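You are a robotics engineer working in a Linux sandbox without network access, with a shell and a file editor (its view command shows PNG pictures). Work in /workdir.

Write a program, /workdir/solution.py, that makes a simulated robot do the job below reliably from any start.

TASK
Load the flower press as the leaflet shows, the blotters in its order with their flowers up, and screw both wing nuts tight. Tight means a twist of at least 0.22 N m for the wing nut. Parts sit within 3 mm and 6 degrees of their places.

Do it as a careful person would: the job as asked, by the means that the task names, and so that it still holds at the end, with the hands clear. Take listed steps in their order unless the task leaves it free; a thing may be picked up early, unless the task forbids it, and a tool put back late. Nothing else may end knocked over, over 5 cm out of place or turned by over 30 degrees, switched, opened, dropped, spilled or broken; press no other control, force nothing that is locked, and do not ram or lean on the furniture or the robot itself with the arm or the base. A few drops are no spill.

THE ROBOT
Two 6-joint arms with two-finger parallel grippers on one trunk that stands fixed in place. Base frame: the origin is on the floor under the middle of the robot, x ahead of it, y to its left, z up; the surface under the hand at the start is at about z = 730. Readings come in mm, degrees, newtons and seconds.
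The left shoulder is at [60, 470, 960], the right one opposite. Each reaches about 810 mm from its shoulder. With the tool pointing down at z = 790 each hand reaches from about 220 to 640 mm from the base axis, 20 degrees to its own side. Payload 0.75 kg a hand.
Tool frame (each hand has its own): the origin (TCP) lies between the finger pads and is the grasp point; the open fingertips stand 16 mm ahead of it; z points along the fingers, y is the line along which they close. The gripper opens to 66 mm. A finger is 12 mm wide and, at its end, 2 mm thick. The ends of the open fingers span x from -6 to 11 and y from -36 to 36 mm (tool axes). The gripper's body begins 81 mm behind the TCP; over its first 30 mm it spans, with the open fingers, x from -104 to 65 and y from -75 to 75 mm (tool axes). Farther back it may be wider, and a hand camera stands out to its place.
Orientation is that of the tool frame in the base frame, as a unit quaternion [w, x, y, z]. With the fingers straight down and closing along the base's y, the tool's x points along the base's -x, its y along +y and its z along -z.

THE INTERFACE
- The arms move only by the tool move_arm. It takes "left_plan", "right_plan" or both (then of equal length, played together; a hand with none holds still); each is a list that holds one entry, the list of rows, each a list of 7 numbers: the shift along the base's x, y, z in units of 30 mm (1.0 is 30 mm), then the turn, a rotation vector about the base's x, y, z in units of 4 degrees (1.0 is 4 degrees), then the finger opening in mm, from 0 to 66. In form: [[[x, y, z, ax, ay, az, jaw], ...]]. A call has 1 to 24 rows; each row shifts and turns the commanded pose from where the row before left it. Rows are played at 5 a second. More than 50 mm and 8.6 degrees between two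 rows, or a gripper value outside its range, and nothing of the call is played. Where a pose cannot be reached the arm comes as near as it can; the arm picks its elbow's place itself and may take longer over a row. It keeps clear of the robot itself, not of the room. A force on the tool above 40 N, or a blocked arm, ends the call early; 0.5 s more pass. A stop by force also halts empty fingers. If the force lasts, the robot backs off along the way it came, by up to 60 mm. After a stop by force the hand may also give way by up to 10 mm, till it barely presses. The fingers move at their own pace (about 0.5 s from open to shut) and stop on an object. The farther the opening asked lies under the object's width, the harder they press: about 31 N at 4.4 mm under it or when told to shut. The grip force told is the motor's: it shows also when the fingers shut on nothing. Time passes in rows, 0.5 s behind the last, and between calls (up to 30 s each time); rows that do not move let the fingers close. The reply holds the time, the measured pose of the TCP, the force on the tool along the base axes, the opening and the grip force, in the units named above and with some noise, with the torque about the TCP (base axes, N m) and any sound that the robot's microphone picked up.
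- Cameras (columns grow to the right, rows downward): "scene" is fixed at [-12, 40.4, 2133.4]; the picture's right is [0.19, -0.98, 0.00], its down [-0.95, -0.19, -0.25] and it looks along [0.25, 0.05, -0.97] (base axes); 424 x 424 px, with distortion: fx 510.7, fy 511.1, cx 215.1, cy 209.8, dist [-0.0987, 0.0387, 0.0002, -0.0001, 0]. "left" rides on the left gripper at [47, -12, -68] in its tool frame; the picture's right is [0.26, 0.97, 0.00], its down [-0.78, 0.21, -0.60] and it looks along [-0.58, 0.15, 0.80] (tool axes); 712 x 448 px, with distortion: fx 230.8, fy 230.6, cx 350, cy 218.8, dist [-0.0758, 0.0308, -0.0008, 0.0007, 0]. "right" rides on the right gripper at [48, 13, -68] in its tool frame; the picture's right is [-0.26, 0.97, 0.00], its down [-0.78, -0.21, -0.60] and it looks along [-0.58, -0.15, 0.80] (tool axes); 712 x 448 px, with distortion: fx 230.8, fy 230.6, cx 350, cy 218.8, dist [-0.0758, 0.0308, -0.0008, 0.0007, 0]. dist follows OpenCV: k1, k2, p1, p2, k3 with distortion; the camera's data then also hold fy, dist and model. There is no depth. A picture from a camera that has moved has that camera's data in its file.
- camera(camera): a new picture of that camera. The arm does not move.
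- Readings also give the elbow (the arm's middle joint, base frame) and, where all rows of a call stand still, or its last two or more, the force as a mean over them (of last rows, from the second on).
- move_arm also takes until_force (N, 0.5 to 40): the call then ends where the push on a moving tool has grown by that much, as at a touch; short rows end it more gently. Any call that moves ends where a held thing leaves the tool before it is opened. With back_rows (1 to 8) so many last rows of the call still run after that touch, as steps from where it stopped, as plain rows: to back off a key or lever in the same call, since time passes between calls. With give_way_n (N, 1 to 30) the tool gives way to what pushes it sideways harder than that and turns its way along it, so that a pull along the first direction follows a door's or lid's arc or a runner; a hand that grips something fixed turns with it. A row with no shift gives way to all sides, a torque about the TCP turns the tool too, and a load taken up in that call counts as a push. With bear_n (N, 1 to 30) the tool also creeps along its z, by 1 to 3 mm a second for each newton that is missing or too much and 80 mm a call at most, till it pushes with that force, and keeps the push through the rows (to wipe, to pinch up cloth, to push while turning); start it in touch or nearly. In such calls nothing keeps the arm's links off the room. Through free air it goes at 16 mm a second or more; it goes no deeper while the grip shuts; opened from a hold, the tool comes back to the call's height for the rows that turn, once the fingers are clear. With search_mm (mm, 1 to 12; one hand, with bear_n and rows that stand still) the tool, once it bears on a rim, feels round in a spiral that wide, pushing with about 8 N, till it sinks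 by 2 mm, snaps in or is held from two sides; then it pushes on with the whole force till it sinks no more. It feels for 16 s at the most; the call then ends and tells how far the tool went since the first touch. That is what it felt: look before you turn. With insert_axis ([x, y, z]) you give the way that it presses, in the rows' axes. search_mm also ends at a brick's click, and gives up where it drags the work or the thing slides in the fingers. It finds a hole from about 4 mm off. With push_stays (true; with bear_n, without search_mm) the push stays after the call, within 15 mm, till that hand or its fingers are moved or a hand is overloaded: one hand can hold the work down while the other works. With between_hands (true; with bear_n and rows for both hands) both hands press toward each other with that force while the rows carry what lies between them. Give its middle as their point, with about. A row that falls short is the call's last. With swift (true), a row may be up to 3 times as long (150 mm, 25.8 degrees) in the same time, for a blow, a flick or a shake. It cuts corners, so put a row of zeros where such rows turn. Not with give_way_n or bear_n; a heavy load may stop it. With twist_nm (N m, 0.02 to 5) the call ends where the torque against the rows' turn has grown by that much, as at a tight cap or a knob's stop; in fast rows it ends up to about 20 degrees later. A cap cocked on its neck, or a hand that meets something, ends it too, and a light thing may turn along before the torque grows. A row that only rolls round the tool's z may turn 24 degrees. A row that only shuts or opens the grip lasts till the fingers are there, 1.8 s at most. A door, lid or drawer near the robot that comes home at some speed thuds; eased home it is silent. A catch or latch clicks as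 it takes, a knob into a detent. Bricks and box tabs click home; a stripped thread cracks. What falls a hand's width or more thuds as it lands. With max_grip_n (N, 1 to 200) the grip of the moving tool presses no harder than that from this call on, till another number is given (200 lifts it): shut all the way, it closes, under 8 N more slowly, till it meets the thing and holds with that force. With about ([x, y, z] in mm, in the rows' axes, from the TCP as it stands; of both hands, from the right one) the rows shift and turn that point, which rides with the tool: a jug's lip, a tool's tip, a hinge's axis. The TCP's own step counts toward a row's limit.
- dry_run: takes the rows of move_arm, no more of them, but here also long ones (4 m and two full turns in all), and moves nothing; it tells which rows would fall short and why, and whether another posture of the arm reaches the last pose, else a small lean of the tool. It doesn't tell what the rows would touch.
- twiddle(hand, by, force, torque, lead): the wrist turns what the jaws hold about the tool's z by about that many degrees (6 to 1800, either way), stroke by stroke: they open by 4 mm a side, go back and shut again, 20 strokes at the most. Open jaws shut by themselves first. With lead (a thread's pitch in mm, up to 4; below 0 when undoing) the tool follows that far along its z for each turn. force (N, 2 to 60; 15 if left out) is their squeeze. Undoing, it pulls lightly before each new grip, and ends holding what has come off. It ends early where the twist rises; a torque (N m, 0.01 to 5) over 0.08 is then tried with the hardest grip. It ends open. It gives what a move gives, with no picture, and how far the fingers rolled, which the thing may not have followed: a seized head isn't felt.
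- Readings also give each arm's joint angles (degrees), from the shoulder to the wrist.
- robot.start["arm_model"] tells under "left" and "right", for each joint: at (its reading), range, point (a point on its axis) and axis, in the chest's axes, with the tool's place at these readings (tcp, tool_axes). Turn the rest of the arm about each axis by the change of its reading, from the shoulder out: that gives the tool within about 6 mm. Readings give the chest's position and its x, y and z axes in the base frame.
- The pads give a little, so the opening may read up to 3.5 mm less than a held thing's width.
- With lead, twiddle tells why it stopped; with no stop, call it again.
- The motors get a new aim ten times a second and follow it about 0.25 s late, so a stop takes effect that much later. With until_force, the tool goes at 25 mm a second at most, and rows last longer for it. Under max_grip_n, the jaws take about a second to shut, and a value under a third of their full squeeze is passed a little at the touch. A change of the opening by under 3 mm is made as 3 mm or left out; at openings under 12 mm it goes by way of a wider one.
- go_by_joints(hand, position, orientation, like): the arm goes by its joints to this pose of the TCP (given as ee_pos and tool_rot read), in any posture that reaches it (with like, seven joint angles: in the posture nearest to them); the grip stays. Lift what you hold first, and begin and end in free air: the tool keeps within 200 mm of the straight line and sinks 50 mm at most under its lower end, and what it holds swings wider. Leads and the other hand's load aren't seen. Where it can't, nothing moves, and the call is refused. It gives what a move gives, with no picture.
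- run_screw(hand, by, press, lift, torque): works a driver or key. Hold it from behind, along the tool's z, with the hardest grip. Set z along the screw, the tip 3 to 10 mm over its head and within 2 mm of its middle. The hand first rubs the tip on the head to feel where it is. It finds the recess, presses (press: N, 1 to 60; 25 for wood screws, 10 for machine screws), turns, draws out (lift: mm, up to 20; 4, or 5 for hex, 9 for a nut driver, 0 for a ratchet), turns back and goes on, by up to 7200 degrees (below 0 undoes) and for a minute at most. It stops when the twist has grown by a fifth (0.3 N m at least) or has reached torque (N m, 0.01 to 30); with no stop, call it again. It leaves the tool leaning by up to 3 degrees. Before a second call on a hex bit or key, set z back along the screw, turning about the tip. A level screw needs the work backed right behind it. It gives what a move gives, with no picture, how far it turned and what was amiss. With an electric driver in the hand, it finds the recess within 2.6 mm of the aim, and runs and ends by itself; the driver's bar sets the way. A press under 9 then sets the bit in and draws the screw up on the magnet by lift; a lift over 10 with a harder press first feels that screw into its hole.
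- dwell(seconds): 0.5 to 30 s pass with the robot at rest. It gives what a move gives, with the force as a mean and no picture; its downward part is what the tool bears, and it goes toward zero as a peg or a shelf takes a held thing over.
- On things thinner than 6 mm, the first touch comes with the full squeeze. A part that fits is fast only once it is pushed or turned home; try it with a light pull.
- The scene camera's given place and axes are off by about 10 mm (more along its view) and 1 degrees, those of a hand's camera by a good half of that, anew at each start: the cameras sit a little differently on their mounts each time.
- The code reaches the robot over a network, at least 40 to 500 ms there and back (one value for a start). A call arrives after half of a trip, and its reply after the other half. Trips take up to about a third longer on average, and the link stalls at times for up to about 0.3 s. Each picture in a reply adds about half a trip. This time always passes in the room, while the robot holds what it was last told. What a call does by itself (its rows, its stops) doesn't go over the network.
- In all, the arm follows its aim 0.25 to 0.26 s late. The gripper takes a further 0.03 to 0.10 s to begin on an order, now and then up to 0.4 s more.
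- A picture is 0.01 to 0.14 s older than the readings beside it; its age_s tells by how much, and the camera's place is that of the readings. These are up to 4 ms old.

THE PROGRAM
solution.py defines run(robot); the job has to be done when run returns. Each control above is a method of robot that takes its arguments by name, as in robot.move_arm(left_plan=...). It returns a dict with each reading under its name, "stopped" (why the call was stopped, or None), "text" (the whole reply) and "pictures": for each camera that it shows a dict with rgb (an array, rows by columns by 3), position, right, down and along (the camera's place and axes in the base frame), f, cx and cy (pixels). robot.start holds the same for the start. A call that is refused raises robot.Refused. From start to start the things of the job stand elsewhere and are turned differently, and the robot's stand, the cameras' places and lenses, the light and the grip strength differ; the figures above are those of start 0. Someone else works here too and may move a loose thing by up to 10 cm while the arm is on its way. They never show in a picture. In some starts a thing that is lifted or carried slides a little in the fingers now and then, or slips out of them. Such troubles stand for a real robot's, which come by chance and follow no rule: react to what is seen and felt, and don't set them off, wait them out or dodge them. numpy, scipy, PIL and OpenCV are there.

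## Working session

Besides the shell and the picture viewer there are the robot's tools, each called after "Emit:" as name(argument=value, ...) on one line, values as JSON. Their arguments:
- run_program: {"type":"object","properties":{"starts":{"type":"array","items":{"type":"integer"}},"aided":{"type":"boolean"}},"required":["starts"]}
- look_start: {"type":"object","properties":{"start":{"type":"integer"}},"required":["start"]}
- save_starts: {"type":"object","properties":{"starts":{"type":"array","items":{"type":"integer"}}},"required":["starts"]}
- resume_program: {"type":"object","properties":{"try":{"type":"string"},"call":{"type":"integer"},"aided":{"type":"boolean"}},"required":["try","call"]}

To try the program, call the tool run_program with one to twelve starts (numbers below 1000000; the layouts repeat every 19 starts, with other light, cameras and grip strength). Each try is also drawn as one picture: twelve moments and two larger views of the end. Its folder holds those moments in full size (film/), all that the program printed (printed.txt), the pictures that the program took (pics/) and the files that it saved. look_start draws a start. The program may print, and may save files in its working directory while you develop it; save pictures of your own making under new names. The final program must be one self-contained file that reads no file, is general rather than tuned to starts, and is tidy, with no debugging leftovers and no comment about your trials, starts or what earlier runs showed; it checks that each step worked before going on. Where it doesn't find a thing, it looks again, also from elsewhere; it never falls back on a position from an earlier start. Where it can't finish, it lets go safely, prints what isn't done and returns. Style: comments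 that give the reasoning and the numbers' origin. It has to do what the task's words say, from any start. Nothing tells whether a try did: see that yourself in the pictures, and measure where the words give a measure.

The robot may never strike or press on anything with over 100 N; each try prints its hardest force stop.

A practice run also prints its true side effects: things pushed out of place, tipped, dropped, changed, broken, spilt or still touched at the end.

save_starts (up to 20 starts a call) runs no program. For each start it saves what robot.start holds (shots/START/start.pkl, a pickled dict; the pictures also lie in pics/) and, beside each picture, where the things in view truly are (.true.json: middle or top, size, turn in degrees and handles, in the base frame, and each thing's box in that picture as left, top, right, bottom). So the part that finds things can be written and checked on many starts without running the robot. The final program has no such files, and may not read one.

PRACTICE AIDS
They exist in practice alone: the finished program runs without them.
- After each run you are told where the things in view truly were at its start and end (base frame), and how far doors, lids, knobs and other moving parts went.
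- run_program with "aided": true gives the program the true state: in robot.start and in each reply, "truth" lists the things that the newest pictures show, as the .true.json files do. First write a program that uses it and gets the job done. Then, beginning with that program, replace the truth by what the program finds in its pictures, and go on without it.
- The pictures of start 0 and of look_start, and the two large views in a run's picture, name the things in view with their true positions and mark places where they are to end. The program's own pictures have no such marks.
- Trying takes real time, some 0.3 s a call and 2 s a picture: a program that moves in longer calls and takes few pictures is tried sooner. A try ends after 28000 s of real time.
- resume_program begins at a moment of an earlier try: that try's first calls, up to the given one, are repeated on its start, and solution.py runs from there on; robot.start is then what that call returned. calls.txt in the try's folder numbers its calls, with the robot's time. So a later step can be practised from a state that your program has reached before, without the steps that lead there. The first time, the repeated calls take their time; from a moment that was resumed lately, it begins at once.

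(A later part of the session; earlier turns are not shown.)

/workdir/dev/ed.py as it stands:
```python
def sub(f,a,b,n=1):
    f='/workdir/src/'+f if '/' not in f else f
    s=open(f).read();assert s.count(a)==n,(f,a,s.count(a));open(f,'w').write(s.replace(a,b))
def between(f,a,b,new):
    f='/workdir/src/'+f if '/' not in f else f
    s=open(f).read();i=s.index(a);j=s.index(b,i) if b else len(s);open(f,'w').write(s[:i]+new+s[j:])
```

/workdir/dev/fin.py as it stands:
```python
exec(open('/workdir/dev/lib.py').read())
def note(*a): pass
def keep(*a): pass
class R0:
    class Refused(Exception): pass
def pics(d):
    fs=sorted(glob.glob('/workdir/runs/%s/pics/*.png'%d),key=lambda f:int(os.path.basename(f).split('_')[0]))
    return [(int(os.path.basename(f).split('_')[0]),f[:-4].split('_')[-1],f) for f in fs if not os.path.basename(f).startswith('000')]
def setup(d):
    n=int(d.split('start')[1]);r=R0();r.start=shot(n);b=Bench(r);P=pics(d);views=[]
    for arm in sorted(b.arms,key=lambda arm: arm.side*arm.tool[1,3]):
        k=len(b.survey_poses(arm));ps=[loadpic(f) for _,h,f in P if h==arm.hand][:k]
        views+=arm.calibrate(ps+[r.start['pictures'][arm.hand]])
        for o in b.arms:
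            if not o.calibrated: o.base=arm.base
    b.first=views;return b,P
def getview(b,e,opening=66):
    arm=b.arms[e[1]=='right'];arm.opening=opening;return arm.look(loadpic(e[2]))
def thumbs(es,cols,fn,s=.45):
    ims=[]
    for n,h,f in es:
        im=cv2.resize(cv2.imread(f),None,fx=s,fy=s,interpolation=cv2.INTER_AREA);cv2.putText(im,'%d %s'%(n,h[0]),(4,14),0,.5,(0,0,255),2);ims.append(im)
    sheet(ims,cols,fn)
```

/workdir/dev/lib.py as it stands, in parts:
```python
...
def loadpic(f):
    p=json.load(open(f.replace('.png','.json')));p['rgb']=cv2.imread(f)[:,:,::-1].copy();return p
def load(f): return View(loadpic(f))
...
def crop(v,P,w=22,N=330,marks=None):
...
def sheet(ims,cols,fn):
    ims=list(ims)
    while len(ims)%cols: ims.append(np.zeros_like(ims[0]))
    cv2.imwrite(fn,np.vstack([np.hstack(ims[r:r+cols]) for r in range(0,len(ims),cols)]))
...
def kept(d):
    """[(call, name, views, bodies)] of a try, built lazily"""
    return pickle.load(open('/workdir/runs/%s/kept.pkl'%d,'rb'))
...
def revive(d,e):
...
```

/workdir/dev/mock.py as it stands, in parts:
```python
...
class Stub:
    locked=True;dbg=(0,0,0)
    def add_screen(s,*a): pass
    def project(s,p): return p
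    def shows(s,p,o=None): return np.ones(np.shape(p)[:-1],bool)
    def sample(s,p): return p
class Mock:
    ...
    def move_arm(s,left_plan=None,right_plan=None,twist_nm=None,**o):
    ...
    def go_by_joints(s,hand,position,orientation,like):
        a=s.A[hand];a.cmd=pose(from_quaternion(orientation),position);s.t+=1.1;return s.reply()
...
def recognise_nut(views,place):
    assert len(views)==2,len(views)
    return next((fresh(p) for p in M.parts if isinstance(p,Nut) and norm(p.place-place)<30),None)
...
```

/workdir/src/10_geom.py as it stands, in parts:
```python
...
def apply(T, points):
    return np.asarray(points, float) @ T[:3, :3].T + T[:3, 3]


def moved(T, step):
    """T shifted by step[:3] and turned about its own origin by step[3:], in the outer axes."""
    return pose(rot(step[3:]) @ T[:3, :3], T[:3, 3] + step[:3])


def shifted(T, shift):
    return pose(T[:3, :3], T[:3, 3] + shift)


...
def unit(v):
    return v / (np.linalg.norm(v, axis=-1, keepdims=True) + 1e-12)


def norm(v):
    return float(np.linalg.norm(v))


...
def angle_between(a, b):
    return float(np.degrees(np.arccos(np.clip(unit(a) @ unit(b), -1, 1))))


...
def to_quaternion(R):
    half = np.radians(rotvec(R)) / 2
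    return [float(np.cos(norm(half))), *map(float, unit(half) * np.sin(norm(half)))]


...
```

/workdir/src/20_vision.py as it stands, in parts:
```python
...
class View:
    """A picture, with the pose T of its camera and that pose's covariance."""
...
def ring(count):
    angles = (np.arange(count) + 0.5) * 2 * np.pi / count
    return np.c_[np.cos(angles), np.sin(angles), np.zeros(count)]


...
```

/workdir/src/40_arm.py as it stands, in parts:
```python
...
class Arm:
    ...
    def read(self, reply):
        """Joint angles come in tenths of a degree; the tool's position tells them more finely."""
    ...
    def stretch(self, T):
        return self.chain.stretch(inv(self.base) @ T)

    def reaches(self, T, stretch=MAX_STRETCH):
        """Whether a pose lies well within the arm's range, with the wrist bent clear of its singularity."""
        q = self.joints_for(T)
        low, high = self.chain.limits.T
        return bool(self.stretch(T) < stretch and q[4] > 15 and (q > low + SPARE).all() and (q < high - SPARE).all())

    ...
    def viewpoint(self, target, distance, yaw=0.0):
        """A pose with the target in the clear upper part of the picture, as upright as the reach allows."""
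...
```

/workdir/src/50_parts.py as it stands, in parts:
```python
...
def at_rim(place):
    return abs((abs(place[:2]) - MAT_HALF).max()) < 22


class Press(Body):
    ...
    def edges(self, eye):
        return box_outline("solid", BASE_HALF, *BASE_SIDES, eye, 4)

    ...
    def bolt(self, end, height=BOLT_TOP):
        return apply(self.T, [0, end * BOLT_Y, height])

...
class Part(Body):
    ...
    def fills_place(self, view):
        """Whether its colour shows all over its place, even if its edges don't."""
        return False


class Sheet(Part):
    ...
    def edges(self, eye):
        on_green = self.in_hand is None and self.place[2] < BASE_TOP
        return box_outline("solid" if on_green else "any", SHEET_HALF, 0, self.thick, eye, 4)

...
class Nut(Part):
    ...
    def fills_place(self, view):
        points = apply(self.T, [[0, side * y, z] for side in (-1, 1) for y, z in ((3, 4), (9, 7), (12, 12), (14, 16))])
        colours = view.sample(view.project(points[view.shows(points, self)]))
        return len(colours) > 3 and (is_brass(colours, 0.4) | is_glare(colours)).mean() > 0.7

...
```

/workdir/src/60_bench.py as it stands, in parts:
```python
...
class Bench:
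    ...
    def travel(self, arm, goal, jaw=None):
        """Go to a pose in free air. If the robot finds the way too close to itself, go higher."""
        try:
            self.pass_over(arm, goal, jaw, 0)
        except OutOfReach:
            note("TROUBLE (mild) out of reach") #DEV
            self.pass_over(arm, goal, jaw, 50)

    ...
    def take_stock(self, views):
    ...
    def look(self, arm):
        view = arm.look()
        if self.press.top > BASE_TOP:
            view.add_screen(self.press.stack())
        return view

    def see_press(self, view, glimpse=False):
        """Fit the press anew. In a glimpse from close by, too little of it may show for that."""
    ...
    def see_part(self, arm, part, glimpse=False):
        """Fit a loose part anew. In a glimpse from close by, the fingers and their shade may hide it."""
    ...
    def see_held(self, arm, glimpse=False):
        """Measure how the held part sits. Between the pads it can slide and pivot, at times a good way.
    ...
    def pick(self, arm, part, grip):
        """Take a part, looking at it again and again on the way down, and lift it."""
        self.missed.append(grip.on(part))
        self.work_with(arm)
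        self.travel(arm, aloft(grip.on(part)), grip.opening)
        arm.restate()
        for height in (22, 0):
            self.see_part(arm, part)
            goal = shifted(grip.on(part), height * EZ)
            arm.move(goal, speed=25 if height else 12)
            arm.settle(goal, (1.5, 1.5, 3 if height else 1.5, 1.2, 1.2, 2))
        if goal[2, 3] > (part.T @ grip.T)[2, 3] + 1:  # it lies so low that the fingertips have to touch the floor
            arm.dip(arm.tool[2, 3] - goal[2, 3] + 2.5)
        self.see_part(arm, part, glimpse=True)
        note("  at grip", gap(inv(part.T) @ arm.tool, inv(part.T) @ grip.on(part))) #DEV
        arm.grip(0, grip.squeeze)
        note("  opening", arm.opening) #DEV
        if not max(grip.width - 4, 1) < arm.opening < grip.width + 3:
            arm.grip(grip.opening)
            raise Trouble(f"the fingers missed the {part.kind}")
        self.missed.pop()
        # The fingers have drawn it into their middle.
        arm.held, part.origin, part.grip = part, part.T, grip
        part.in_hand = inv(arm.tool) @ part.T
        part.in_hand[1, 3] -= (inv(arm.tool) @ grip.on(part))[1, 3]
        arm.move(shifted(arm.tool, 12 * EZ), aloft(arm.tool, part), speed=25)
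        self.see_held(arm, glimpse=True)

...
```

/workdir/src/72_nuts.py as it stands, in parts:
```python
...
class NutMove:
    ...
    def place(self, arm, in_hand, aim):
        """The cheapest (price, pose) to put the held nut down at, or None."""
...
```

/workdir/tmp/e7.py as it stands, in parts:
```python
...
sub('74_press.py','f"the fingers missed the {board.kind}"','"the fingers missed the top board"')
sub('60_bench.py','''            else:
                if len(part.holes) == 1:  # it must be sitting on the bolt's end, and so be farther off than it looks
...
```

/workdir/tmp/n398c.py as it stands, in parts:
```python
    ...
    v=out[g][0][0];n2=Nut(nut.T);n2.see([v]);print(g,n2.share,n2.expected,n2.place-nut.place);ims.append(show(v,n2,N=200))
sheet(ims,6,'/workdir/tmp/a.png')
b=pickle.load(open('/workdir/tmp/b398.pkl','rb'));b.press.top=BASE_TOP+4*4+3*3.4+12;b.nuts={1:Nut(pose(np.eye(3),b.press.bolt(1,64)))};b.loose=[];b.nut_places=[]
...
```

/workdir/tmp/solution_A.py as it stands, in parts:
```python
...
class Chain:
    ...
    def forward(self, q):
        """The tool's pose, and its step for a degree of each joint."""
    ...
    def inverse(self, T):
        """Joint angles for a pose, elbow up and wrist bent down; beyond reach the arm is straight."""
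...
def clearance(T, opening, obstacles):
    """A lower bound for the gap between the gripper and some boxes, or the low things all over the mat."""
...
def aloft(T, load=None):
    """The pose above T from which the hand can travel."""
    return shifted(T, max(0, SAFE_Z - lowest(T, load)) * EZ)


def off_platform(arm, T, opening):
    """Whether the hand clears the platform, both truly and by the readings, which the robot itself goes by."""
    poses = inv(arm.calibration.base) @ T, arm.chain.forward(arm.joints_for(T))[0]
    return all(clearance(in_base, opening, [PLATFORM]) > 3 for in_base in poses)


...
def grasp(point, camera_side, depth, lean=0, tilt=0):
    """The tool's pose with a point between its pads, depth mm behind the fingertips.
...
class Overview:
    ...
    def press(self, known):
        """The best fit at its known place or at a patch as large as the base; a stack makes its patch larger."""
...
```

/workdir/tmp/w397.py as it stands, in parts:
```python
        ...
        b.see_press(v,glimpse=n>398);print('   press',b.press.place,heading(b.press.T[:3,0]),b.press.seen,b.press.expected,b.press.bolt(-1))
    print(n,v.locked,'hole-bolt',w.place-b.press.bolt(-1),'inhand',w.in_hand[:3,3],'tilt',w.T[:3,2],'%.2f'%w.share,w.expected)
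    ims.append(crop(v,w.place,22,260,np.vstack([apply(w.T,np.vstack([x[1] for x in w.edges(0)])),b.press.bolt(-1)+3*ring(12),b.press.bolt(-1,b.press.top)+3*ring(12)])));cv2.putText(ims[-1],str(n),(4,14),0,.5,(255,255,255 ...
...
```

```bash
cd /workdir; cat > tmp/g398b.py <<'EOF'
exec(open('/workdir/dev/fin.py').read())
T0,plans=pickle.load(open('/workdir/tmp/p398.pkl','rb'))
b=pickle.load(open('/workdir/tmp/b398.pkl','rb'));arm=b.arms[0]
like=np.zeros(7);like[arm.chain.used]=arm.chain.inverse(T0)
E={e[0]:e for e in pics('038_start398')}
for n in (730,732,767,769,803,805,839,841): 
    q=arm.chain.inverse(View(loadpic(E[n][2])).T@inv(arm.nominal_mount));T=arm.chain.forward(q)[0];print(n,q,T[:3,3],clearance(T,66,[PLATFORM]))
T=T0
for k,r in enumerate(plans[0]):
    T=moved(T,np.r_[np.array(r[:3])*30,np.array(r[3:6])*4])
    if k%3==0: print(k,T[:3,3],arm.chain.inverse(T),'%.1f %.1f'%(clearance(T,66,[PLATFORM]),clearance(T,20,[PLATFORM])))
open('/workdir/solution.py','w').write('''
def run(robot):
    robot.move_arm(right_plan=[[[0,-1.5,0,0,0,0,66]]*7])
    p,o,like,rows=%r,%r,%r,%r
    for dz in (0,-6):
        robot.move_arm(left_plan=[[[0,0,0,0,0,0,66]]])
        robot.go_by_joints(hand='left',position=[p[0]+30,p[1],p[2]+90],orientation=o,like=like)
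        robot.go_by_joints(hand='left',position=[p[0],p[1],p[2]+dz],orientation=o,like=like)
        for k in (0,24):
            r=robot.move_arm(left_plan=[rows[k:k+24]]);print(dz,k,r['stopped'],r['text'].split('time:')[0][:300],r['left_ee_pos'],r['left_joint angles'])
        robot.move_arm(left_plan=[[[0,0,1,0,0,0,20]]*3])
'''%(T0[:3,3].tolist(),to_quaternion(T0[:3,:3]),like.tolist(),plans[0]))
EOF
python3 tmp/g398b.py
```

```text
730 [ 61.48   5.71 124.34   1.5   51.07 -54.42] [206.71 191.12 859.82] 9.709066539581954
732 [  63.9     3.74  126.86    1.29   50.56 -122.04] [189.96 196.43 860.51] 10.787997516167025
767 [ 61.55   5.49 125.     1.26  50.77 -54.41] [205.46 194.01 858.42] 8.32926089474995
769 [  63.76    3.37  127.37    1.5    50.45 -122.17] [188.99 198.77 860.46] 10.500018582714688
803 [ 61.37   5.31 124.66   1.32  51.18 -54.49] [206.77 193.35 860.72] 10.594548249526497
805 [  63.51    3.52  127.35    1.81   50.37 -122.68] [189.51 198.81 859.77] 10.057373776732788
839 [ 61.69   5.5  124.74   1.47  51.37 -54.46] [204.13 193.71 859.39] 9.53223675548304
841 [  63.94    3.61  127.04    1.38   50.54 -122.4 ] [189.12 197.11 860.49] 10.464627530232292
0 [191.53 195.05 864.66] [  63.45    3.06  126.74    1.87   50.59 -122.12] 15.9 16.2
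3 [192.88 194.61 863.81] [  63.06    3.84  125.92    2.25   51.55 -116.85] 16.0 16.0
6 [194.81 194.76 863.95] [  62.45    4.81  124.63    2.72   53.43 -106.2 ] 15.6 16.5
9 [197.46 194.97 864.28] [ 61.59   6.17 122.82   3.38  56.07 -91.24] 16.4 17.4
12 [200.6  195.23 864.89] [ 60.55   7.83 120.62   4.17  59.28 -73.05] 18.8 18.8
15 [204.03 195.51 865.86] [ 59.38   9.68 118.16   5.07  62.86 -52.71] 21.4 20.9
18 [207.59 195.8  867.2 ] [ 58.15  11.63 115.57   6.01  66.64 -31.29] 22.9 23.8
21 [211.13 196.08 868.88] [ 56.92  13.59 112.98   6.95  70.41  -9.87] 22.9 27.3
24 [214.52 196.34 870.77] [ 55.76  15.44 110.52   7.84  74.    10.47] 23.9 30.3
27 [217.61 196.57 872.72] [ 54.72  17.1  108.32   8.64  77.21  28.66] 27.0 33.9
30 [220.21 196.77 874.49] [ 53.86  18.46 106.51   9.3   79.84  43.62] 31.8 37.5
33 [222.1  196.92 875.85] [ 53.25  19.43 105.22   9.76  81.72  54.26] 35.7 40.1
36 [223.05 197.   876.55] [ 52.95  19.91 104.58  10.    82.65  59.53] 39.4 41.5
```

Emit:
run_program(starts=[398], aided=true)

```text
start 398: the program ran to its end; ended at 36 s after 13 calls; force stops 0; side effects: none; picture: runs/041_start398/film.png
truly, at the start (base frame, mm): corrugated card middle [256.0, 410.0, 751.0], turned -90.0 degrees; white blotter middle [339.0, -150.0, 751.0], turned -90.0 degrees; corrugated card middle [422.0, 410.0, 751.0], turned -90.0 degrees; pink blotter middle [505.0, -150.0, 751.0], turned -90.0 degrees; corrugated card middle [256.0, -150.0, 751.0], turned -90.0 degrees; blue blotter middle [339.0, 410.0, 751.0], turned -90.0 degrees; corrugated card middle [505.0, 410.0, 751.0], turned -90.0 degrees; press top board middle [422.0, -150.0, 755.0], turned -90.0 degrees; washer middle [275.0, 245.0, 748.0], turned -90.0 degrees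; washer middle [275.0, 15.0, 748.0], turned -90.0 degrees; wing nut middle [204.0, 192.0, 738.0], turned 64.0 degrees; wing nut middle [511.0, 252.0, 746.0], turned 130.0 degrees; press base middle [400.0, 130.0, 774.0], turned -90.0 degrees; green craft board middle [380.0, 130.0, 739.0], turned -90.0 degrees
truly, at the end (base frame, mm): corrugated card middle [256.0, 410.0, 751.0], turned -90.0 degrees; white blotter middle [339.0, -150.0, 751.0], turned -90.0 degrees; corrugated card middle [422.0, 410.0, 751.0], turned -90.0 degrees; pink blotter middle [505.0, -150.0, 751.0], turned -90.0 degrees; corrugated card middle [256.0, -150.0, 751.0], turned -90.0 degrees; blue blotter middle [339.0, 410.0, 751.0], turned -90.0 degrees; corrugated card middle [505.0, 410.0, 751.0], turned -90.0 degrees; press top board middle [422.0, -150.0, 755.0], turned -90.0 degrees; washer middle [275.0, 245.0, 748.0], turned -90.0 degrees; washer middle [275.0, 15.0, 748.0], turned -90.0 degrees; wing nut middle [204.0, 192.0, 738.0], turned 64.0 degrees; wing nut middle [511.0, 252.0, 746.0], turned 130.0 degrees; green craft board middle [380.0, 130.0, 739.0], turned -90.0 degrees; press base middle [400.0, 130.0, 774.0], turned -90.0 degrees
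0 0 None  [210.1, 200.8, 865.6] [56.5, 14.9, 0.0, 112.5, 7.2, 72.2, 4.0]
0 24 None  [220.3, 199.8, 872.1] [53.1, 20.2, 0.0, 105.4, 9.9, 82.2, 59.9]
-6 0 None  [211.1, 200.1, 860.1] [56.2, 15.7, 0.0, 112.5, 7.5, 71.4, 3.3]
-6 24 None  [219.4, 200.0, 867.1] [53.1, 20.9, 0.0, 105.6, 10.0, 81.6, 59.4]
```

```bash
cd /workdir; cat > tmp/e8.py <<'EOF'
exec(open('/workdir/dev/ed.py').read())
between('72_nuts.py','''    for distance, yaw in zip((165, 150), yaws):''','''    nut = recognise_nut(views, place)''','''    # Glare and shade depend on the viewpoint, so later attempts differ.
    farther, aside = 20 * (bench.attempt // 3), (0, 20, -20)[bench.attempt % 3]
    for distance, yaw in zip((165, 150), yaws):
        T = arm.viewpoint(place, distance + farther, (yaw + aside) * arm.side)
        if T is not None and arm.reaches(aloft(T), MAX_STRETCH + 10):
            T = aloft(T)
            try:
                bench.travel(arm, T if off_platform(arm, T, OPEN) else shifted(T, 20 * EZ), OPEN)
            except OutOfReach:  # close to its own shoulder; the view from where it has got to may still do
                pass
            views.append(bench.look(arm))
''')
EOF
python3 tmp/e8.py; cat > tmp/reg.py <<'EOF'
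exec(open('/workdir/dev/fin.py').read())
t0=time.time()
for d in sorted(glob.glob('/workdir/runs/037_start*')):
    d=os.path.basename(d)
    if not os.path.exists('/workdir/runs/%s/kept.pkl'%d): continue
    out=[]
    for e in kept(d):
        if e[1]=='nut' and e[3] and time.time()-t0<75:
            vs,bs=revive(d,e);n=recognise_nut(vs,apply(bs[0].T,NUT_MIDDLE))
            out.append('None' if n is None else '%.1f/%.0f/%.2f'%(norm(n.place-bs[0].place),angle_between(n.T[:3,2],bs[0].T[:3,2]),n.share))
        if e[1]=='part' and e[3][0][0]=='Nut':
            vs,bs=revive(d,e);n=Nut(bs[0].T);n.see(vs);away=Nut(shifted(bs[0].T,[25,20,0]))
            if n.share<.5 and n.expected>=32: out.append('[low %d %.2f fills=%s]'%(e[0],n.share,bs[0].fills_place(vs[0])))
            if away.fills_place(vs[0]): out.append('[false fill %d]'%e[0])
    print(d[-3:],*out)
out=pickle.load(open('/workdir/tmp/nv.pkl','rb'));n=recognise_nut(*out[(839,841)]);print([n.fills_place(out[g][0][0]) for g in ((844,),(846,))])
EOF
sed -i 's/^    locked=True;dbg=(0,0,0)/    locked=True;dbg=(0,0,0);eye=np.array([0,0,500.])/' dev/mock.py
(timeout 170 python3 dev/mock.py 11 > tmp/m1.txt 2>&1 &) ; timeout 170 python3 tmp/reg.py; sleep 3; cat tmp/m1.txt
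```

```text
116 0.0/0/0.93 0.8/3/0.84 0.0/0/0.81 [low 481 0.00 fills=False] 0.2/1/0.97 0.1/0/0.83 0.1/0/0.96 0.0/0/0.80
191 0.1/0/0.81 0.0/0/0.92 [low 449 0.00 fills=False] 0.1/0/0.87 [low 486 0.32 fills=False] 0.1/0/0.89 0.1/0/0.81 0.1/0/0.85
193 0.4/1/0.91 0.2/1/0.89 0.0/0/0.70 0.0/0/0.88 0.0/0/0.73
194 0.1/0/0.89 0.1/1/0.87 0.1/0/0.71 0.0/0/0.90 0.1/0/0.84
195 0.1/0/0.92 0.0/0/0.88 0.0/0/0.90 0.0/0/0.82 0.1/0/0.94 0.2/2/0.90 0.0/0/0.79
197 0.0/0/0.80 [low 603 0.24 fills=True] 0.2/1/0.84 0.1/0/0.80 0.0/0/0.90 0.0/0/0.82
198 0.0/0/0.86 0.0/0/0.79 0.1/0/0.89 0.0/0/0.85 0.0/0/0.92 0.1/0/0.75
199 0.0/0/0.90 0.6/2/0.81 0.0/0/0.81 0.0/0/0.90 0.0/0/0.86
200 0.5/1/0.91 0.0/0/0.92 0.6/3/0.89 0.0/0/0.76 0.0/0/0.91 0.0/0/0.82
202 0.4/2/0.88 0.2/0/0.93 0.1/1/0.96 0.0/0/0.91 [low 565 0.00 fills=False] 0.0/0/0.85 0.0/0/0.84 0.0/0/0.95 1.6/6/0.83 0.0/0/0.97 0.0/0/0.97 [low 785 0.42 fills=False] 0.0/0/0.98 0.0/0/0.87
205 0.0/0/0.94 0.0/0/0.87 0.0/0/0.78 0.0/0/0.95 0.1/0/0.88 0.0/0/0.84
[np.True_, np.False_]
A wing nut is tight, at 0.36 N m.
A wing nut is tight, at 0.36 N m.
11 L11 left 2 [33, 33] sim 1157s calls 486 pics 227 cpu 63s {'press': (-8.1, 479, '  press [-8.1  27.99] -28.0 50')} ['slide left [ 0.  21.9 62.7] [-28.  28.   0.   0.   0. -28.]', 'move nut lay left 32 9.5 lean 40', 'move nut stand left 25 9.5 lean 36', 'move nut lay left 0 9.5 lean 0', 'move nut stand left 26 9.5 lean 36', 'slide left [ 0.  21.9 62.7] [ 28.1  -27.99   0.     0.     0.    27.99]']
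```

```bash
cd /workdir; cat > tmp/e9.py <<'EOF'
exec(open('/workdir/dev/ed.py').read())
sub('60_bench.py','''        for height in (22, 0):
            self.see_part(arm, part)
''','''        for height in (22, 0):
            self.see_part(arm, part, glimpse=not height and at_rim(part.place))  # from low down, the rim may hide it
''')
EOF
python3 tmp/e9.py; python3 - <<'EOF'
exec(open('/workdir/dev/fin.py').read())
ims=[]
for s,want in ((391,(-3,)),(393,(-2,)),(396,(-2,)),(390,(-2,))):
    P=pics('038_start%d'%s);z=np.array([json.load(open(f.replace('.png','.json')))['position'][2] for n,h,f in P])
    hi=z>935;starts=[i for i in range(12,len(P)-7) if hi[i:i+8].sum()>=7 and hi[i] and not hi[i-1]];print(s,[P[i][0] for i in starts])
    i=starts[want[0]+(1 if s==391 else 0)]
    for n,h,f in P[i-16:i:2] if s in (396,390) else P[i-8:i]:
        im=cv2.imread(f)[100:270,270:440];im=cv2.resize(im,(200,200),interpolation=cv2.INTER_CUBIC);cv2.putText(im,'%d %d %s'%(s,n,h[0]),(4,14),0,.5,(0,0,255),2);ims.append(im)
sheet(ims,8,'/workdir/tmp/a.png')
EOF
```

```text
391 [222, 363, 524, 564, 655, 968, 1145]
393 [523, 771, 1119]
396 [425, 679, 994]
390 [81, 447, 631, 1037]
```

View /workdir/tmp/a.png

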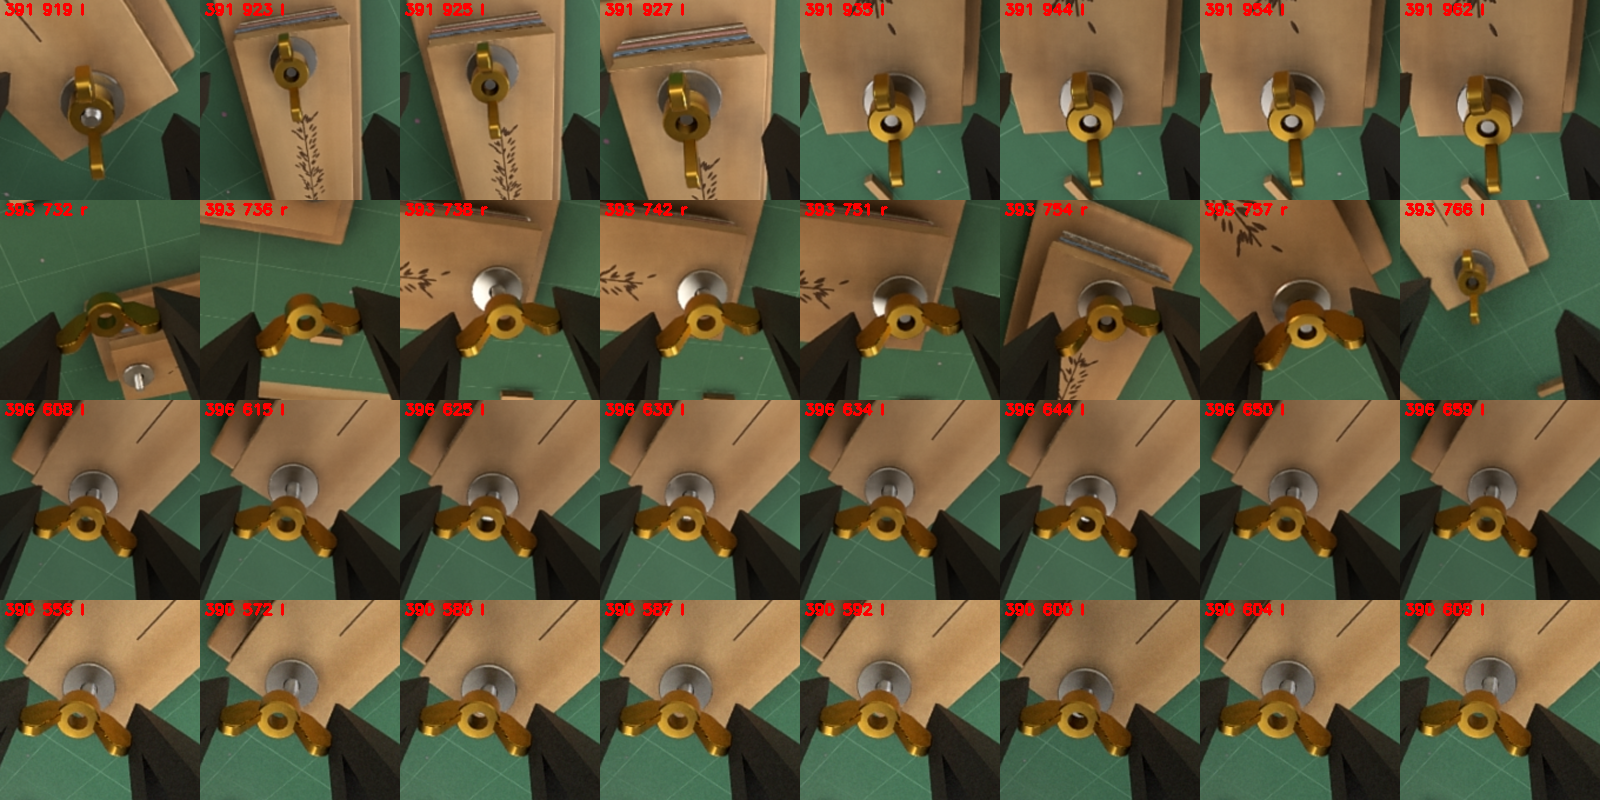

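```bash
cd /workdir; cp shots/397/start.pkl /tmp/x.pkl; ls shots | tr '\n' ' ' | cut -c1-300; cat > tmp/t396.py <<'EOF'
exec(open('/workdir/dev/fin.py').read())
s=int(sys.argv[1]);a,z=int(sys.argv[2]),int(sys.argv[3])
d='038_start%d'%s;b,P=setup(d);b.take_stock(b.first);b.press.top=BASE_TOP+4*4+3*3.4+12;arm=b.arms[0]
for e in P:
    if e[1]=='left' and 60<e[0]<a and e[0]%4==0: getview(b,e,50)
w=Nut(np.eye(4));w.in_hand=inv(grasp(PAD_X*EX+14*EZ,EX,7));arm.held=w;ims=[];seen=False
for e in [e for e in P if a<=e[0]<=z]:
    n=e[0];pic=loadpic(e[2]);arm.opening=34
    q=arm.chain.inverse(View(pic).T@inv(arm.nominal_mount));arm.q=q;arm.snapshot=lambda:pic
    try: v=b.see_held(arm)
    except Trouble as t: print(n,t);continue
    end=min(ENDS,key=lambda e:norm(b.press.bolt(e)-w.place));off=w.place-b.press.bolt(end)
    if 30<norm(off[:2])<60 or (norm(off[:2])<10 and off[2]>4.5): b.see_press(v,glimpse=True)
    print(n,int(v.locked),'hole-bolt',off,'inhand',w.in_hand[:3,3],'tilt',w.T[:2,2],'%.2f'%w.share,'press',b.press.place[:2],b.press.seen,b.press.expected,*(['sight',unit(w.place-v.eye),'shoulder',unit(arm.shoulder-w.place),arm.stretch(arm.tool)] if n==z else []))
    if norm(off[:2])<10: ims.append(crop(v,w.place,22,260,np.vstack([apply(w.T,np.vstack([x[1] for x in w.edges(apply(inv(w.T),v.eye))])),b.press.bolt(end)+3*ring(12),b.press.bolt(end,b.press.top+3)+3*ring(12),b.press.bolt(end,b.press.top+2.5)+10.75*ring(30)])));cv2.putText(ims[-1],str(n),(4,14),0,.5,(255,255,255),1)
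sheet(ims[:12],6,'/workdir/tmp/t%d.png'%s)
EOF
```

```text
0 1 10 11 12 13 14 15 16 17 18 2 3 391 394 397 398 4 5 55 56 6 69 7 8 87 9 
```

Emit:
save_starts(starts=[396,390])

```text
shots/396: start.pkl, pics/000_scene.true.json, pics/000_right.true.json, pics/000_left.true.json
shots/390: start.pkl, pics/000_scene.true.json, pics/000_right.true.json, pics/000_left.true.json
```

```bash
cd /workdir; (timeout 100 python3 tmp/t396.py 390 500 609 > tmp/o1.txt 2>&1 &); timeout 100 python3 tmp/t396.py 396 545 659; sleep 2; cat tmp/o1.txt
```

```text
546 the wing nut isn't in the fingers as it was
549 the wing nut isn't in the fingers as it was
551 1 hole-bolt [ 13.83  73.04 -68.42] inhand [ 0.49 -0.72 41.78] tilt [0.01 0.01] 0.95 press [20.15  0.18] 929 1022
553 the wing nut isn't in the fingers as it was
556 the wing nut isn't in the fingers as it was
559 1 hole-bolt [-49.84   6.24  17.02] inhand [-9.61  3.11 38.75] tilt [-0.04  0.12] 0.59 press [19.09  0.19] 28 28
562 1 hole-bolt [ -5.33   7.2  -11.55] inhand [-9.58  3.25 38.79] tilt [-0.05  0.13] 0.54 press [19.09  0.19] 28 28
575 1 hole-bolt [ -3.04   5.29 -13.92] inhand [-9.54  3.12 38.72] tilt [-0.07  0.15] 0.54 press [19.09  0.19] 28 28
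579 1 hole-bolt [ -3.79   5.77 -18.82] inhand [-8.99  3.01 38.25] tilt [-0.08  0.15] 0.44 press [19.09  0.19] 28 28
581 1 hole-bolt [ -3.96   5.83 -13.16] inhand [-9.42  3.1  38.64] tilt [-0.08  0.15] 0.56 press [19.09  0.19] 28 28
584 1 hole-bolt [ -2.25   4.92 -14.68] inhand [-9.36  2.99 38.51] tilt [-0.08  0.14] 0.53 press [19.09  0.19] 28 28
592 1 hole-bolt [ -3.9    6.27 -18.59] inhand [-9.21  3.18 38.41] tilt [-0.07  0.14] 0.44 press [19.09  0.19] 28 28
594 1 hole-bolt [ -3.54   6.5  -13.84] inhand [-9.74  3.21 39.  ] tilt [-0.07  0.14] 0.54 press [19.09  0.19] 28 28
599 1 hole-bolt [ -1.66   3.22 -12.8 ] inhand [-9.73  3.32 39.15] tilt [-0.08  0.16] 0.53 press [19.09  0.19] 28 28
603 1 hole-bolt [ -3.62   5.98 -19.52] inhand [-9.75  3.48 39.23] tilt [-0.07  0.15] 0.46 press [19.09  0.19] 28 28
605 1 hole-bolt [ -3.87   6.15 -14.06] inhand [-9.95  3.44 39.34] tilt [-0.07  0.15] 0.56 press [19.09  0.19] 28 28
608 1 hole-bolt [ -2.81   6.17 -14.31] inhand [-9.95  3.47 39.44] tilt [-0.07  0.15] 0.54 press [19.09  0.19] 28 28
613 1 hole-bolt [ -4.33   8.25 -18.64] inhand [-10.     3.47  39.5 ] tilt [-0.07  0.15] 0.45 press [19.09  0.19] 28 28
615 1 hole-bolt [ -4.79   8.56 -14.12] inhand [-9.99  3.65 39.62] tilt [-0.07  0.15] 0.56 press [19.09  0.19] 28 28
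619 1 hole-bolt [ -2.24   5.71 -14.66] inhand [-10.16   3.75  39.85] tilt [-0.07  0.16] 0.54 press [19.09  0.19] 28 28
625 1 hole-bolt [ -3.99   7.29 -19.63] inhand [-10.36   3.77  40.04] tilt [-0.06  0.15] 0.50 press [19.09  0.19] 28 28
627 1 hole-bolt [ -3.17   6.07 -13.47] inhand [-9.83  3.42 39.42] tilt [-0.08  0.16] 0.56 press [19.09  0.19] 28 28
630 1 hole-bolt [ -3.43   4.47 -14.4 ] inhand [-9.57  3.26 39.02] tilt [-0.09  0.16] 0.56 press [19.09  0.19] 28 28
632 1 hole-bolt [ -4.98   6.28 -19.49] inhand [-9.5   3.19 38.98] tilt [-0.08  0.14] 0.52 press [19.09  0.19] 28 28
634 1 hole-bolt [ -4.61   5.7  -12.32] inhand [-9.8   3.31 39.15] tilt [-0.08  0.15] 0.56 press [19.09  0.19] 28 28
642 1 hole-bolt [ -2.29   3.58 -14.52] inhand [-9.85  3.37 39.33] tilt [-0.08  0.15] 0.56 press [19.09  0.19] 28 28
644 1 hole-bolt [ -3.67   5.84 -19.59] inhand [-9.75  3.34 39.32] tilt [-0.08  0.15] 0.46 press [19.09  0.19] 28 28
646 1 hole-bolt [ -4.     6.35 -14.29] inhand [-9.92  3.59 39.44] tilt [-0.08  0.15] 0.54 press [19.09  0.19] 28 28
650 1 hole-bolt [ -3.26   6.65 -14.13] inhand [-10.07   3.51  39.69] tilt [-0.08  0.16] 0.56 press [19.09  0.19] 28 28
657 1 hole-bolt [ -4.54   7.33 -19.8 ] inhand [-10.14   3.55  39.82] tilt [-0.09  0.16] 0.52 press [19.09  0.19] 28 28
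659 1 hole-bolt [ -3.96   6.88 -14.37] inhand [-10.07   3.49  39.75] tilt [-0.09  0.16] 0.54 press [19.09  0.19] 28 28 sight [-0.24  0.42 -0.88] shoulder [-0.66  0.68  0.32] 503.4792441294888
```

View /workdir/tmp/t396.png

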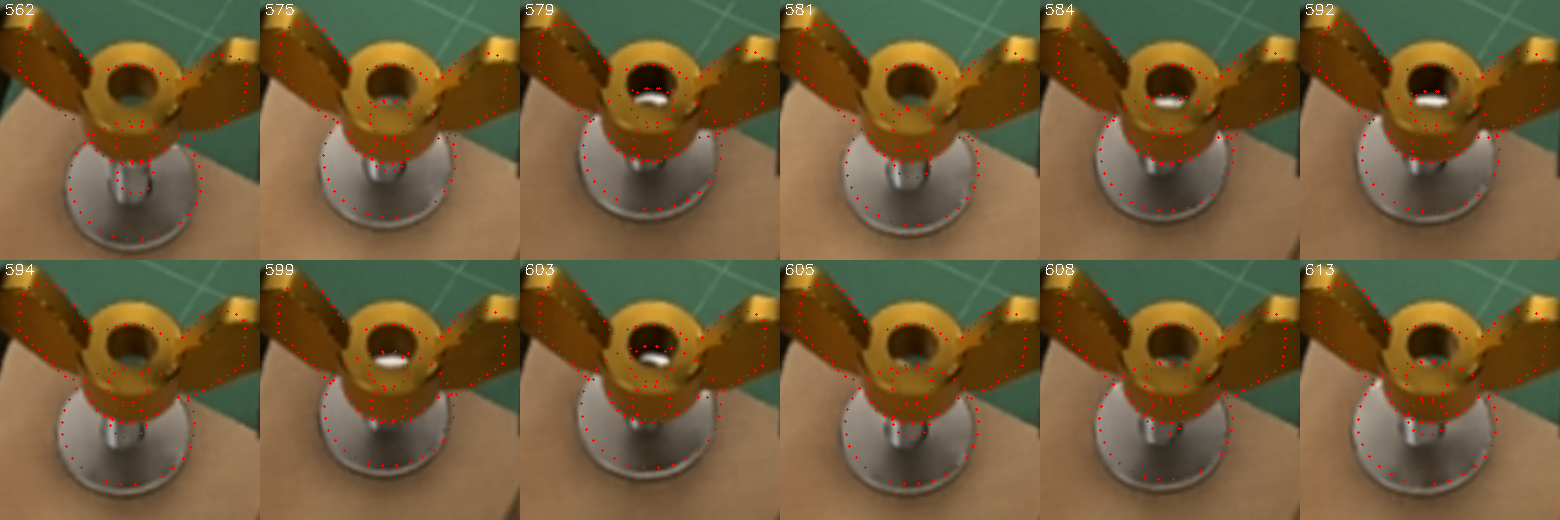

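```bash
cd /workdir; sed -i 's/    end=min(ENDS,key=lambda e:norm(b.press.bolt(e)-w.place));/    N0=inv(grasp(PAD_X*EX+14*EZ,EX,7))\n    if norm(w.in_hand[:3,3]-N0[:3,3])>6 or (not seen and w.share<.7): w.in_hand=N0;continue\n    seen=True;end=min(ENDS,key=lambda e:norm(b.press.bolt(e)-w.place));/' tmp/t396.py; timeout 100 python3 tmp/t396.py 390 490 609 > tmp/o1.txt 2>&1 & timeout 100 python3 tmp/t396.py 396 553 659; wait; cat tmp/o1.txt
```

```text
553 1 hole-bolt [ 13.95  72.37 -70.15] inhand [-0.93  0.15 21.03] tilt [-0.   -0.01] 0.96 press [20.15  0.18] 929 1022
556 1 hole-bolt [14.69 72.13 35.75] inhand [-1.1   0.83 20.78] tilt [-0.02 -0.02] 0.90 press [20.15  0.18] 929 1022
559 1 hole-bolt [-45.13  -1.28  35.29] inhand [-1.01  0.85 20.49] tilt [0. 0.] 1.00 press [19.06 -1.36] 31 31
562 1 hole-bolt [-0.51  1.24  6.88] inhand [-0.95  0.91 20.38] tilt [ 0. -0.] 1.00 press [19.5  -1.46] 23 24
575 1 hole-bolt [ 1.06 -0.55  4.48] inhand [-0.95  0.93 20.37] tilt [-0. -0.] 1.00 press [19.5  -1.46] 23 24
579 1 hole-bolt [ 0.11  0.26 -0.97] inhand [-0.95  0.95 20.36] tilt [ 0.   -0.01] 1.00 press [19.5  -1.46] 23 24
581 1 hole-bolt [0.14 0.   5.09] inhand [-0.95  0.94 20.39] tilt [-0. -0.] 0.98 press [19.56 -1.31] 24 24
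584 1 hole-bolt [ 1.69 -1.05  3.48] inhand [-0.94  0.96 20.36] tilt [ 0. -0.] 1.00 press [19.56 -1.31] 24 24
592 1 hole-bolt [ 0.28  0.38 -0.63] inhand [-0.95  0.98 20.36] tilt [ 0.01 -0.01] 1.00 press [19.56 -1.31] 24 24
594 1 hole-bolt [0.76 0.24 4.64] inhand [-1.03  0.99 20.45] tilt [ 0.01 -0.01] 1.00 press [19.59 -1.42] 24 24
599 1 hole-bolt [ 2.46 -2.62  6.05] inhand [-1.02  0.99 20.45] tilt [-0.01  0.01] 1.00 press [19.51 -1.27] 24 25
603 1 hole-bolt [ 0.78 -0.18 -0.72] inhand [-1.04  0.99 20.43] tilt [ 0.   -0.01] 1.00 press [19.51 -1.27] 24 25
605 1 hole-bolt [ 0.54 -0.16  4.84] inhand [-1.06  0.98 20.46] tilt [-0. -0.] 1.00 press [19.54 -1.15] 23 24
608 1 hole-bolt [ 1.58 -0.27  4.79] inhand [-0.99  0.99 20.4 ] tilt [-0.  0.] 0.98 press [19.54 -1.16] 24 24
613 1 hole-bolt [0.2  1.61 0.45] inhand [-0.98  1.01 20.38] tilt [ 0. -0.] 1.00 press [19.54 -1.16] 24 24
615 1 hole-bolt [-0.09  2.02  5.06] inhand [-1.    1.01 20.42] tilt [ 0.   -0.01] 1.00 press [19.6 -1.3] 23 23
619 1 hole-bolt [ 2.43 -0.6   4.9 ] inhand [-1.    1.01 20.41] tilt [-0.01  0.  ] 1.00 press [19.59 -1.21] 24 25
625 1 hole-bolt [0.92 0.56 0.03] inhand [-0.99  1.01 20.39] tilt [ 0. -0.] 1.00 press [19.59 -1.21] 24 25
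627 1 hole-bolt [ 1.16 -0.16  5.59] inhand [-1.01  1.01 20.43] tilt [-0.  0.] 1.00 press [19.56 -1.36] 24 24
630 1 hole-bolt [ 0.61 -1.48  4.33] inhand [-0.96  1.01 20.38] tilt [-0.01  0.  ] 1.00 press [19.56 -1.36] 24 24
632 1 hole-bolt [-0.82  0.17 -0.87] inhand [-0.94  0.98 20.31] tilt [ 0.   -0.01] 1.00 press [19.56 -1.36] 24 24
634 1 hole-bolt [-0.38 -0.47  6.47] inhand [-1.    1.   20.41] tilt [-0. -0.] 1.00 press [19.54 -1.36] 24 24
642 1 hole-bolt [ 1.93 -2.49  4.52] inhand [-1.01  0.99 20.4 ] tilt [-0.01  0.  ] 1.00 press [19.56 -1.31] 24 25
644 1 hole-bolt [ 0.62 -0.42 -0.69] inhand [-1.    1.01 20.4 ] tilt [ 0.   -0.01] 1.00 press [19.56 -1.31] 24 25
646 1 hole-bolt [0.59 0.04 4.76] inhand [-1.   1.  20.4] tilt [ 0. -0.] 0.98 press [19.59 -1.32] 24 24
650 1 hole-bolt [1.19 0.41 5.25] inhand [-1.03  1.01 20.42] tilt [-0.01  0.01] 1.00 press [19.52 -1.29] 24 24
657 1 hole-bolt [-0.18  0.94 -0.32] inhand [-1.03  1.04 20.46] tilt [-0.01  0.01] 1.00 press [19.52 -1.29] 24 24
659 1 hole-bolt [0.21 0.65 5.14] inhand [-1.01  1.02 20.43] tilt [-0.01  0.01] 1.00 press [19.47 -1.22] 24 24 sight [-0.24  0.44 -0.87] shoulder [-0.66  0.7   0.28] 503.4745094058701
490 the wing nut isn't in the fingers as it was
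499 the wing nut isn't in the fingers as it was
501 the wing nut isn't in the fingers as it was
504 the wing nut isn't in the fingers as it was
509 1 hole-bolt [ 12.18  75.18 -69.99] inhand [-1.61 -0.05 21.43] tilt [ 0.01 -0.02] 1.00 press [20.08 -0.01] 917 995
512 1 hole-bolt [12.44 75.21 35.87] inhand [-1.41  0.79 20.65] tilt [-0.02 -0.01] 0.94 press [20.08 -0.01] 917 995
515 1 hole-bolt [-45.46   0.35  34.35] inhand [-1.25  1.09 20.39] tilt [-0.  0.] 1.00 press [18.68  0.66] 31 31
517 1 hole-bolt [0.2  2.47 4.87] inhand [-1.31  1.1  20.47] tilt [-0.   -0.01] 0.98 press [19.25  0.89] 21 21
520 1 hole-bolt [ 1.39 -0.84  4.18] inhand [-1.3   1.14 20.5 ] tilt [-0.01  0.01] 1.00 press [19.25  0.89] 21 21
524 1 hole-bolt [-0.11 -0.02 -0.97] inhand [-1.28  1.13 20.47] tilt [-0.  0.] 1.00 press [19.25  0.89] 21 21
526 1 hole-bolt [ 1.65 -1.77  7.29] inhand [-1.28  1.15 20.48] tilt [-0.01  0.01] 0.98 press [19.13  0.92] 23 23
530 1 hole-bolt [ 1.35 -0.86  3.92] inhand [-1.32  1.14 20.5 ] tilt [-0.01  0.  ] 1.00 press [19.13  0.92] 23 23
532 1 hole-bolt [-0.09  0.25 -0.87] inhand [-1.37  1.14 20.58] tilt [-0.01 -0.01] 1.00 press [19.13  0.92] 23 23
534 1 hole-bolt [ 1.14 -0.32  5.71] inhand [-1.33  1.13 20.56] tilt [-0.02  0.  ] 0.98 press [19.15  0.85] 22 22
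547 1 hole-bolt [ 2.22 -0.74  4.92] inhand [-1.32  1.12 20.57] tilt [-0.01  0.01] 0.96 press [19.18  0.86] 23 23
551 1 hole-bolt [ 0.83 -0.05 -0.51] inhand [-1.3   1.12 20.53] tilt [-0.01  0.  ] 1.00 press [19.18  0.86] 23 23
553 1 hole-bolt [ 2.6  -0.71  7.28] inhand [-1.35  1.16 20.53] tilt [-0.01  0.01] 0.98 press [19.27  0.87] 23 23
556 1 hole-bolt [1.91 0.1  5.54] inhand [-1.31  1.15 20.49] tilt [-0.01  0.  ] 0.98 press [19.16  1.  ] 23 23
570 1 hole-bolt [0.19 1.25 0.38] inhand [-1.29  1.17 20.5 ] tilt [-0.  0.] 1.00 press [19.16  1.  ] 23 23
572 1 hole-bolt [1.96 1.4  7.04] inhand [-1.32  1.17 20.53] tilt [-0.01  0.01] 1.00 press [19.23  0.86] 22 22
577 1 hole-bolt [ 2.63 -0.38  4.59] inhand [-1.27  1.15 20.47] tilt [-0.01  0.01] 0.98 press [19.19  0.91] 23 23
580 1 hole-bolt [1.31 1.17 0.56] inhand [-1.31  1.15 20.52] tilt [-0.01 -0.  ] 1.00 press [19.19  0.91] 23 23
582 1 hole-bolt [3.17 0.31 8.11] inhand [-1.26  1.17 20.45] tilt [-0.01  0.01] 0.98 press [19.2   0.86] 23 23
587 1 hole-bolt [ 0.87 -0.87  4.95] inhand [-1.31  1.15 20.5 ] tilt [-0.01  0.01] 0.98 press [19.14  0.96] 23 23
590 1 hole-bolt [-0.85  0.18 -0.73] inhand [-1.31  1.13 20.55] tilt [-0.01  0.  ] 0.98 press [19.14  0.96] 23 23
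592 1 hole-bolt [-0.41 -0.26  4.43] inhand [-1.33  1.17 20.59] tilt [-0.01  0.  ] 1.00 press [19.14  0.96] 23 23
596 1 hole-bolt [ 2.32 -2.23  4.71] inhand [-1.29  1.17 20.56] tilt [-0.02  0.02] 1.00 press [19.12  0.82] 23 23
600 1 hole-bolt [ 1.13 -0.15 -0.43] inhand [-1.33  1.1  20.59] tilt [-0.01  0.01] 1.00 press [19.12  0.82] 23 23
602 1 hole-bolt [ 2.27 -0.47  6.88] inhand [-1.29  1.16 20.56] tilt [-0.02  0.01] 0.98 press [19.23  0.89] 23 23
604 1 hole-bolt [0.74 0.9  4.72] inhand [-1.27  1.16 20.47] tilt [-0.01  0.  ] 1.00 press [19.24  0.8 ] 22 22
607 1 hole-bolt [-0.03  1.68  0.54] inhand [-1.25  1.14 20.47] tilt [-0.01  0.  ] 0.98 press [19.24  0.8 ] 22 22
609 1 hole-bolt [1.24 1.51 8.24] inhand [-1.19  1.14 20.43] tilt [-0.02  0.01] 1.00 press [19.24  0.96] 22 22 sight [-0.24  0.43 -0.87] shoulder [-0.66  0.7   0.27] 505.6355449075049
```

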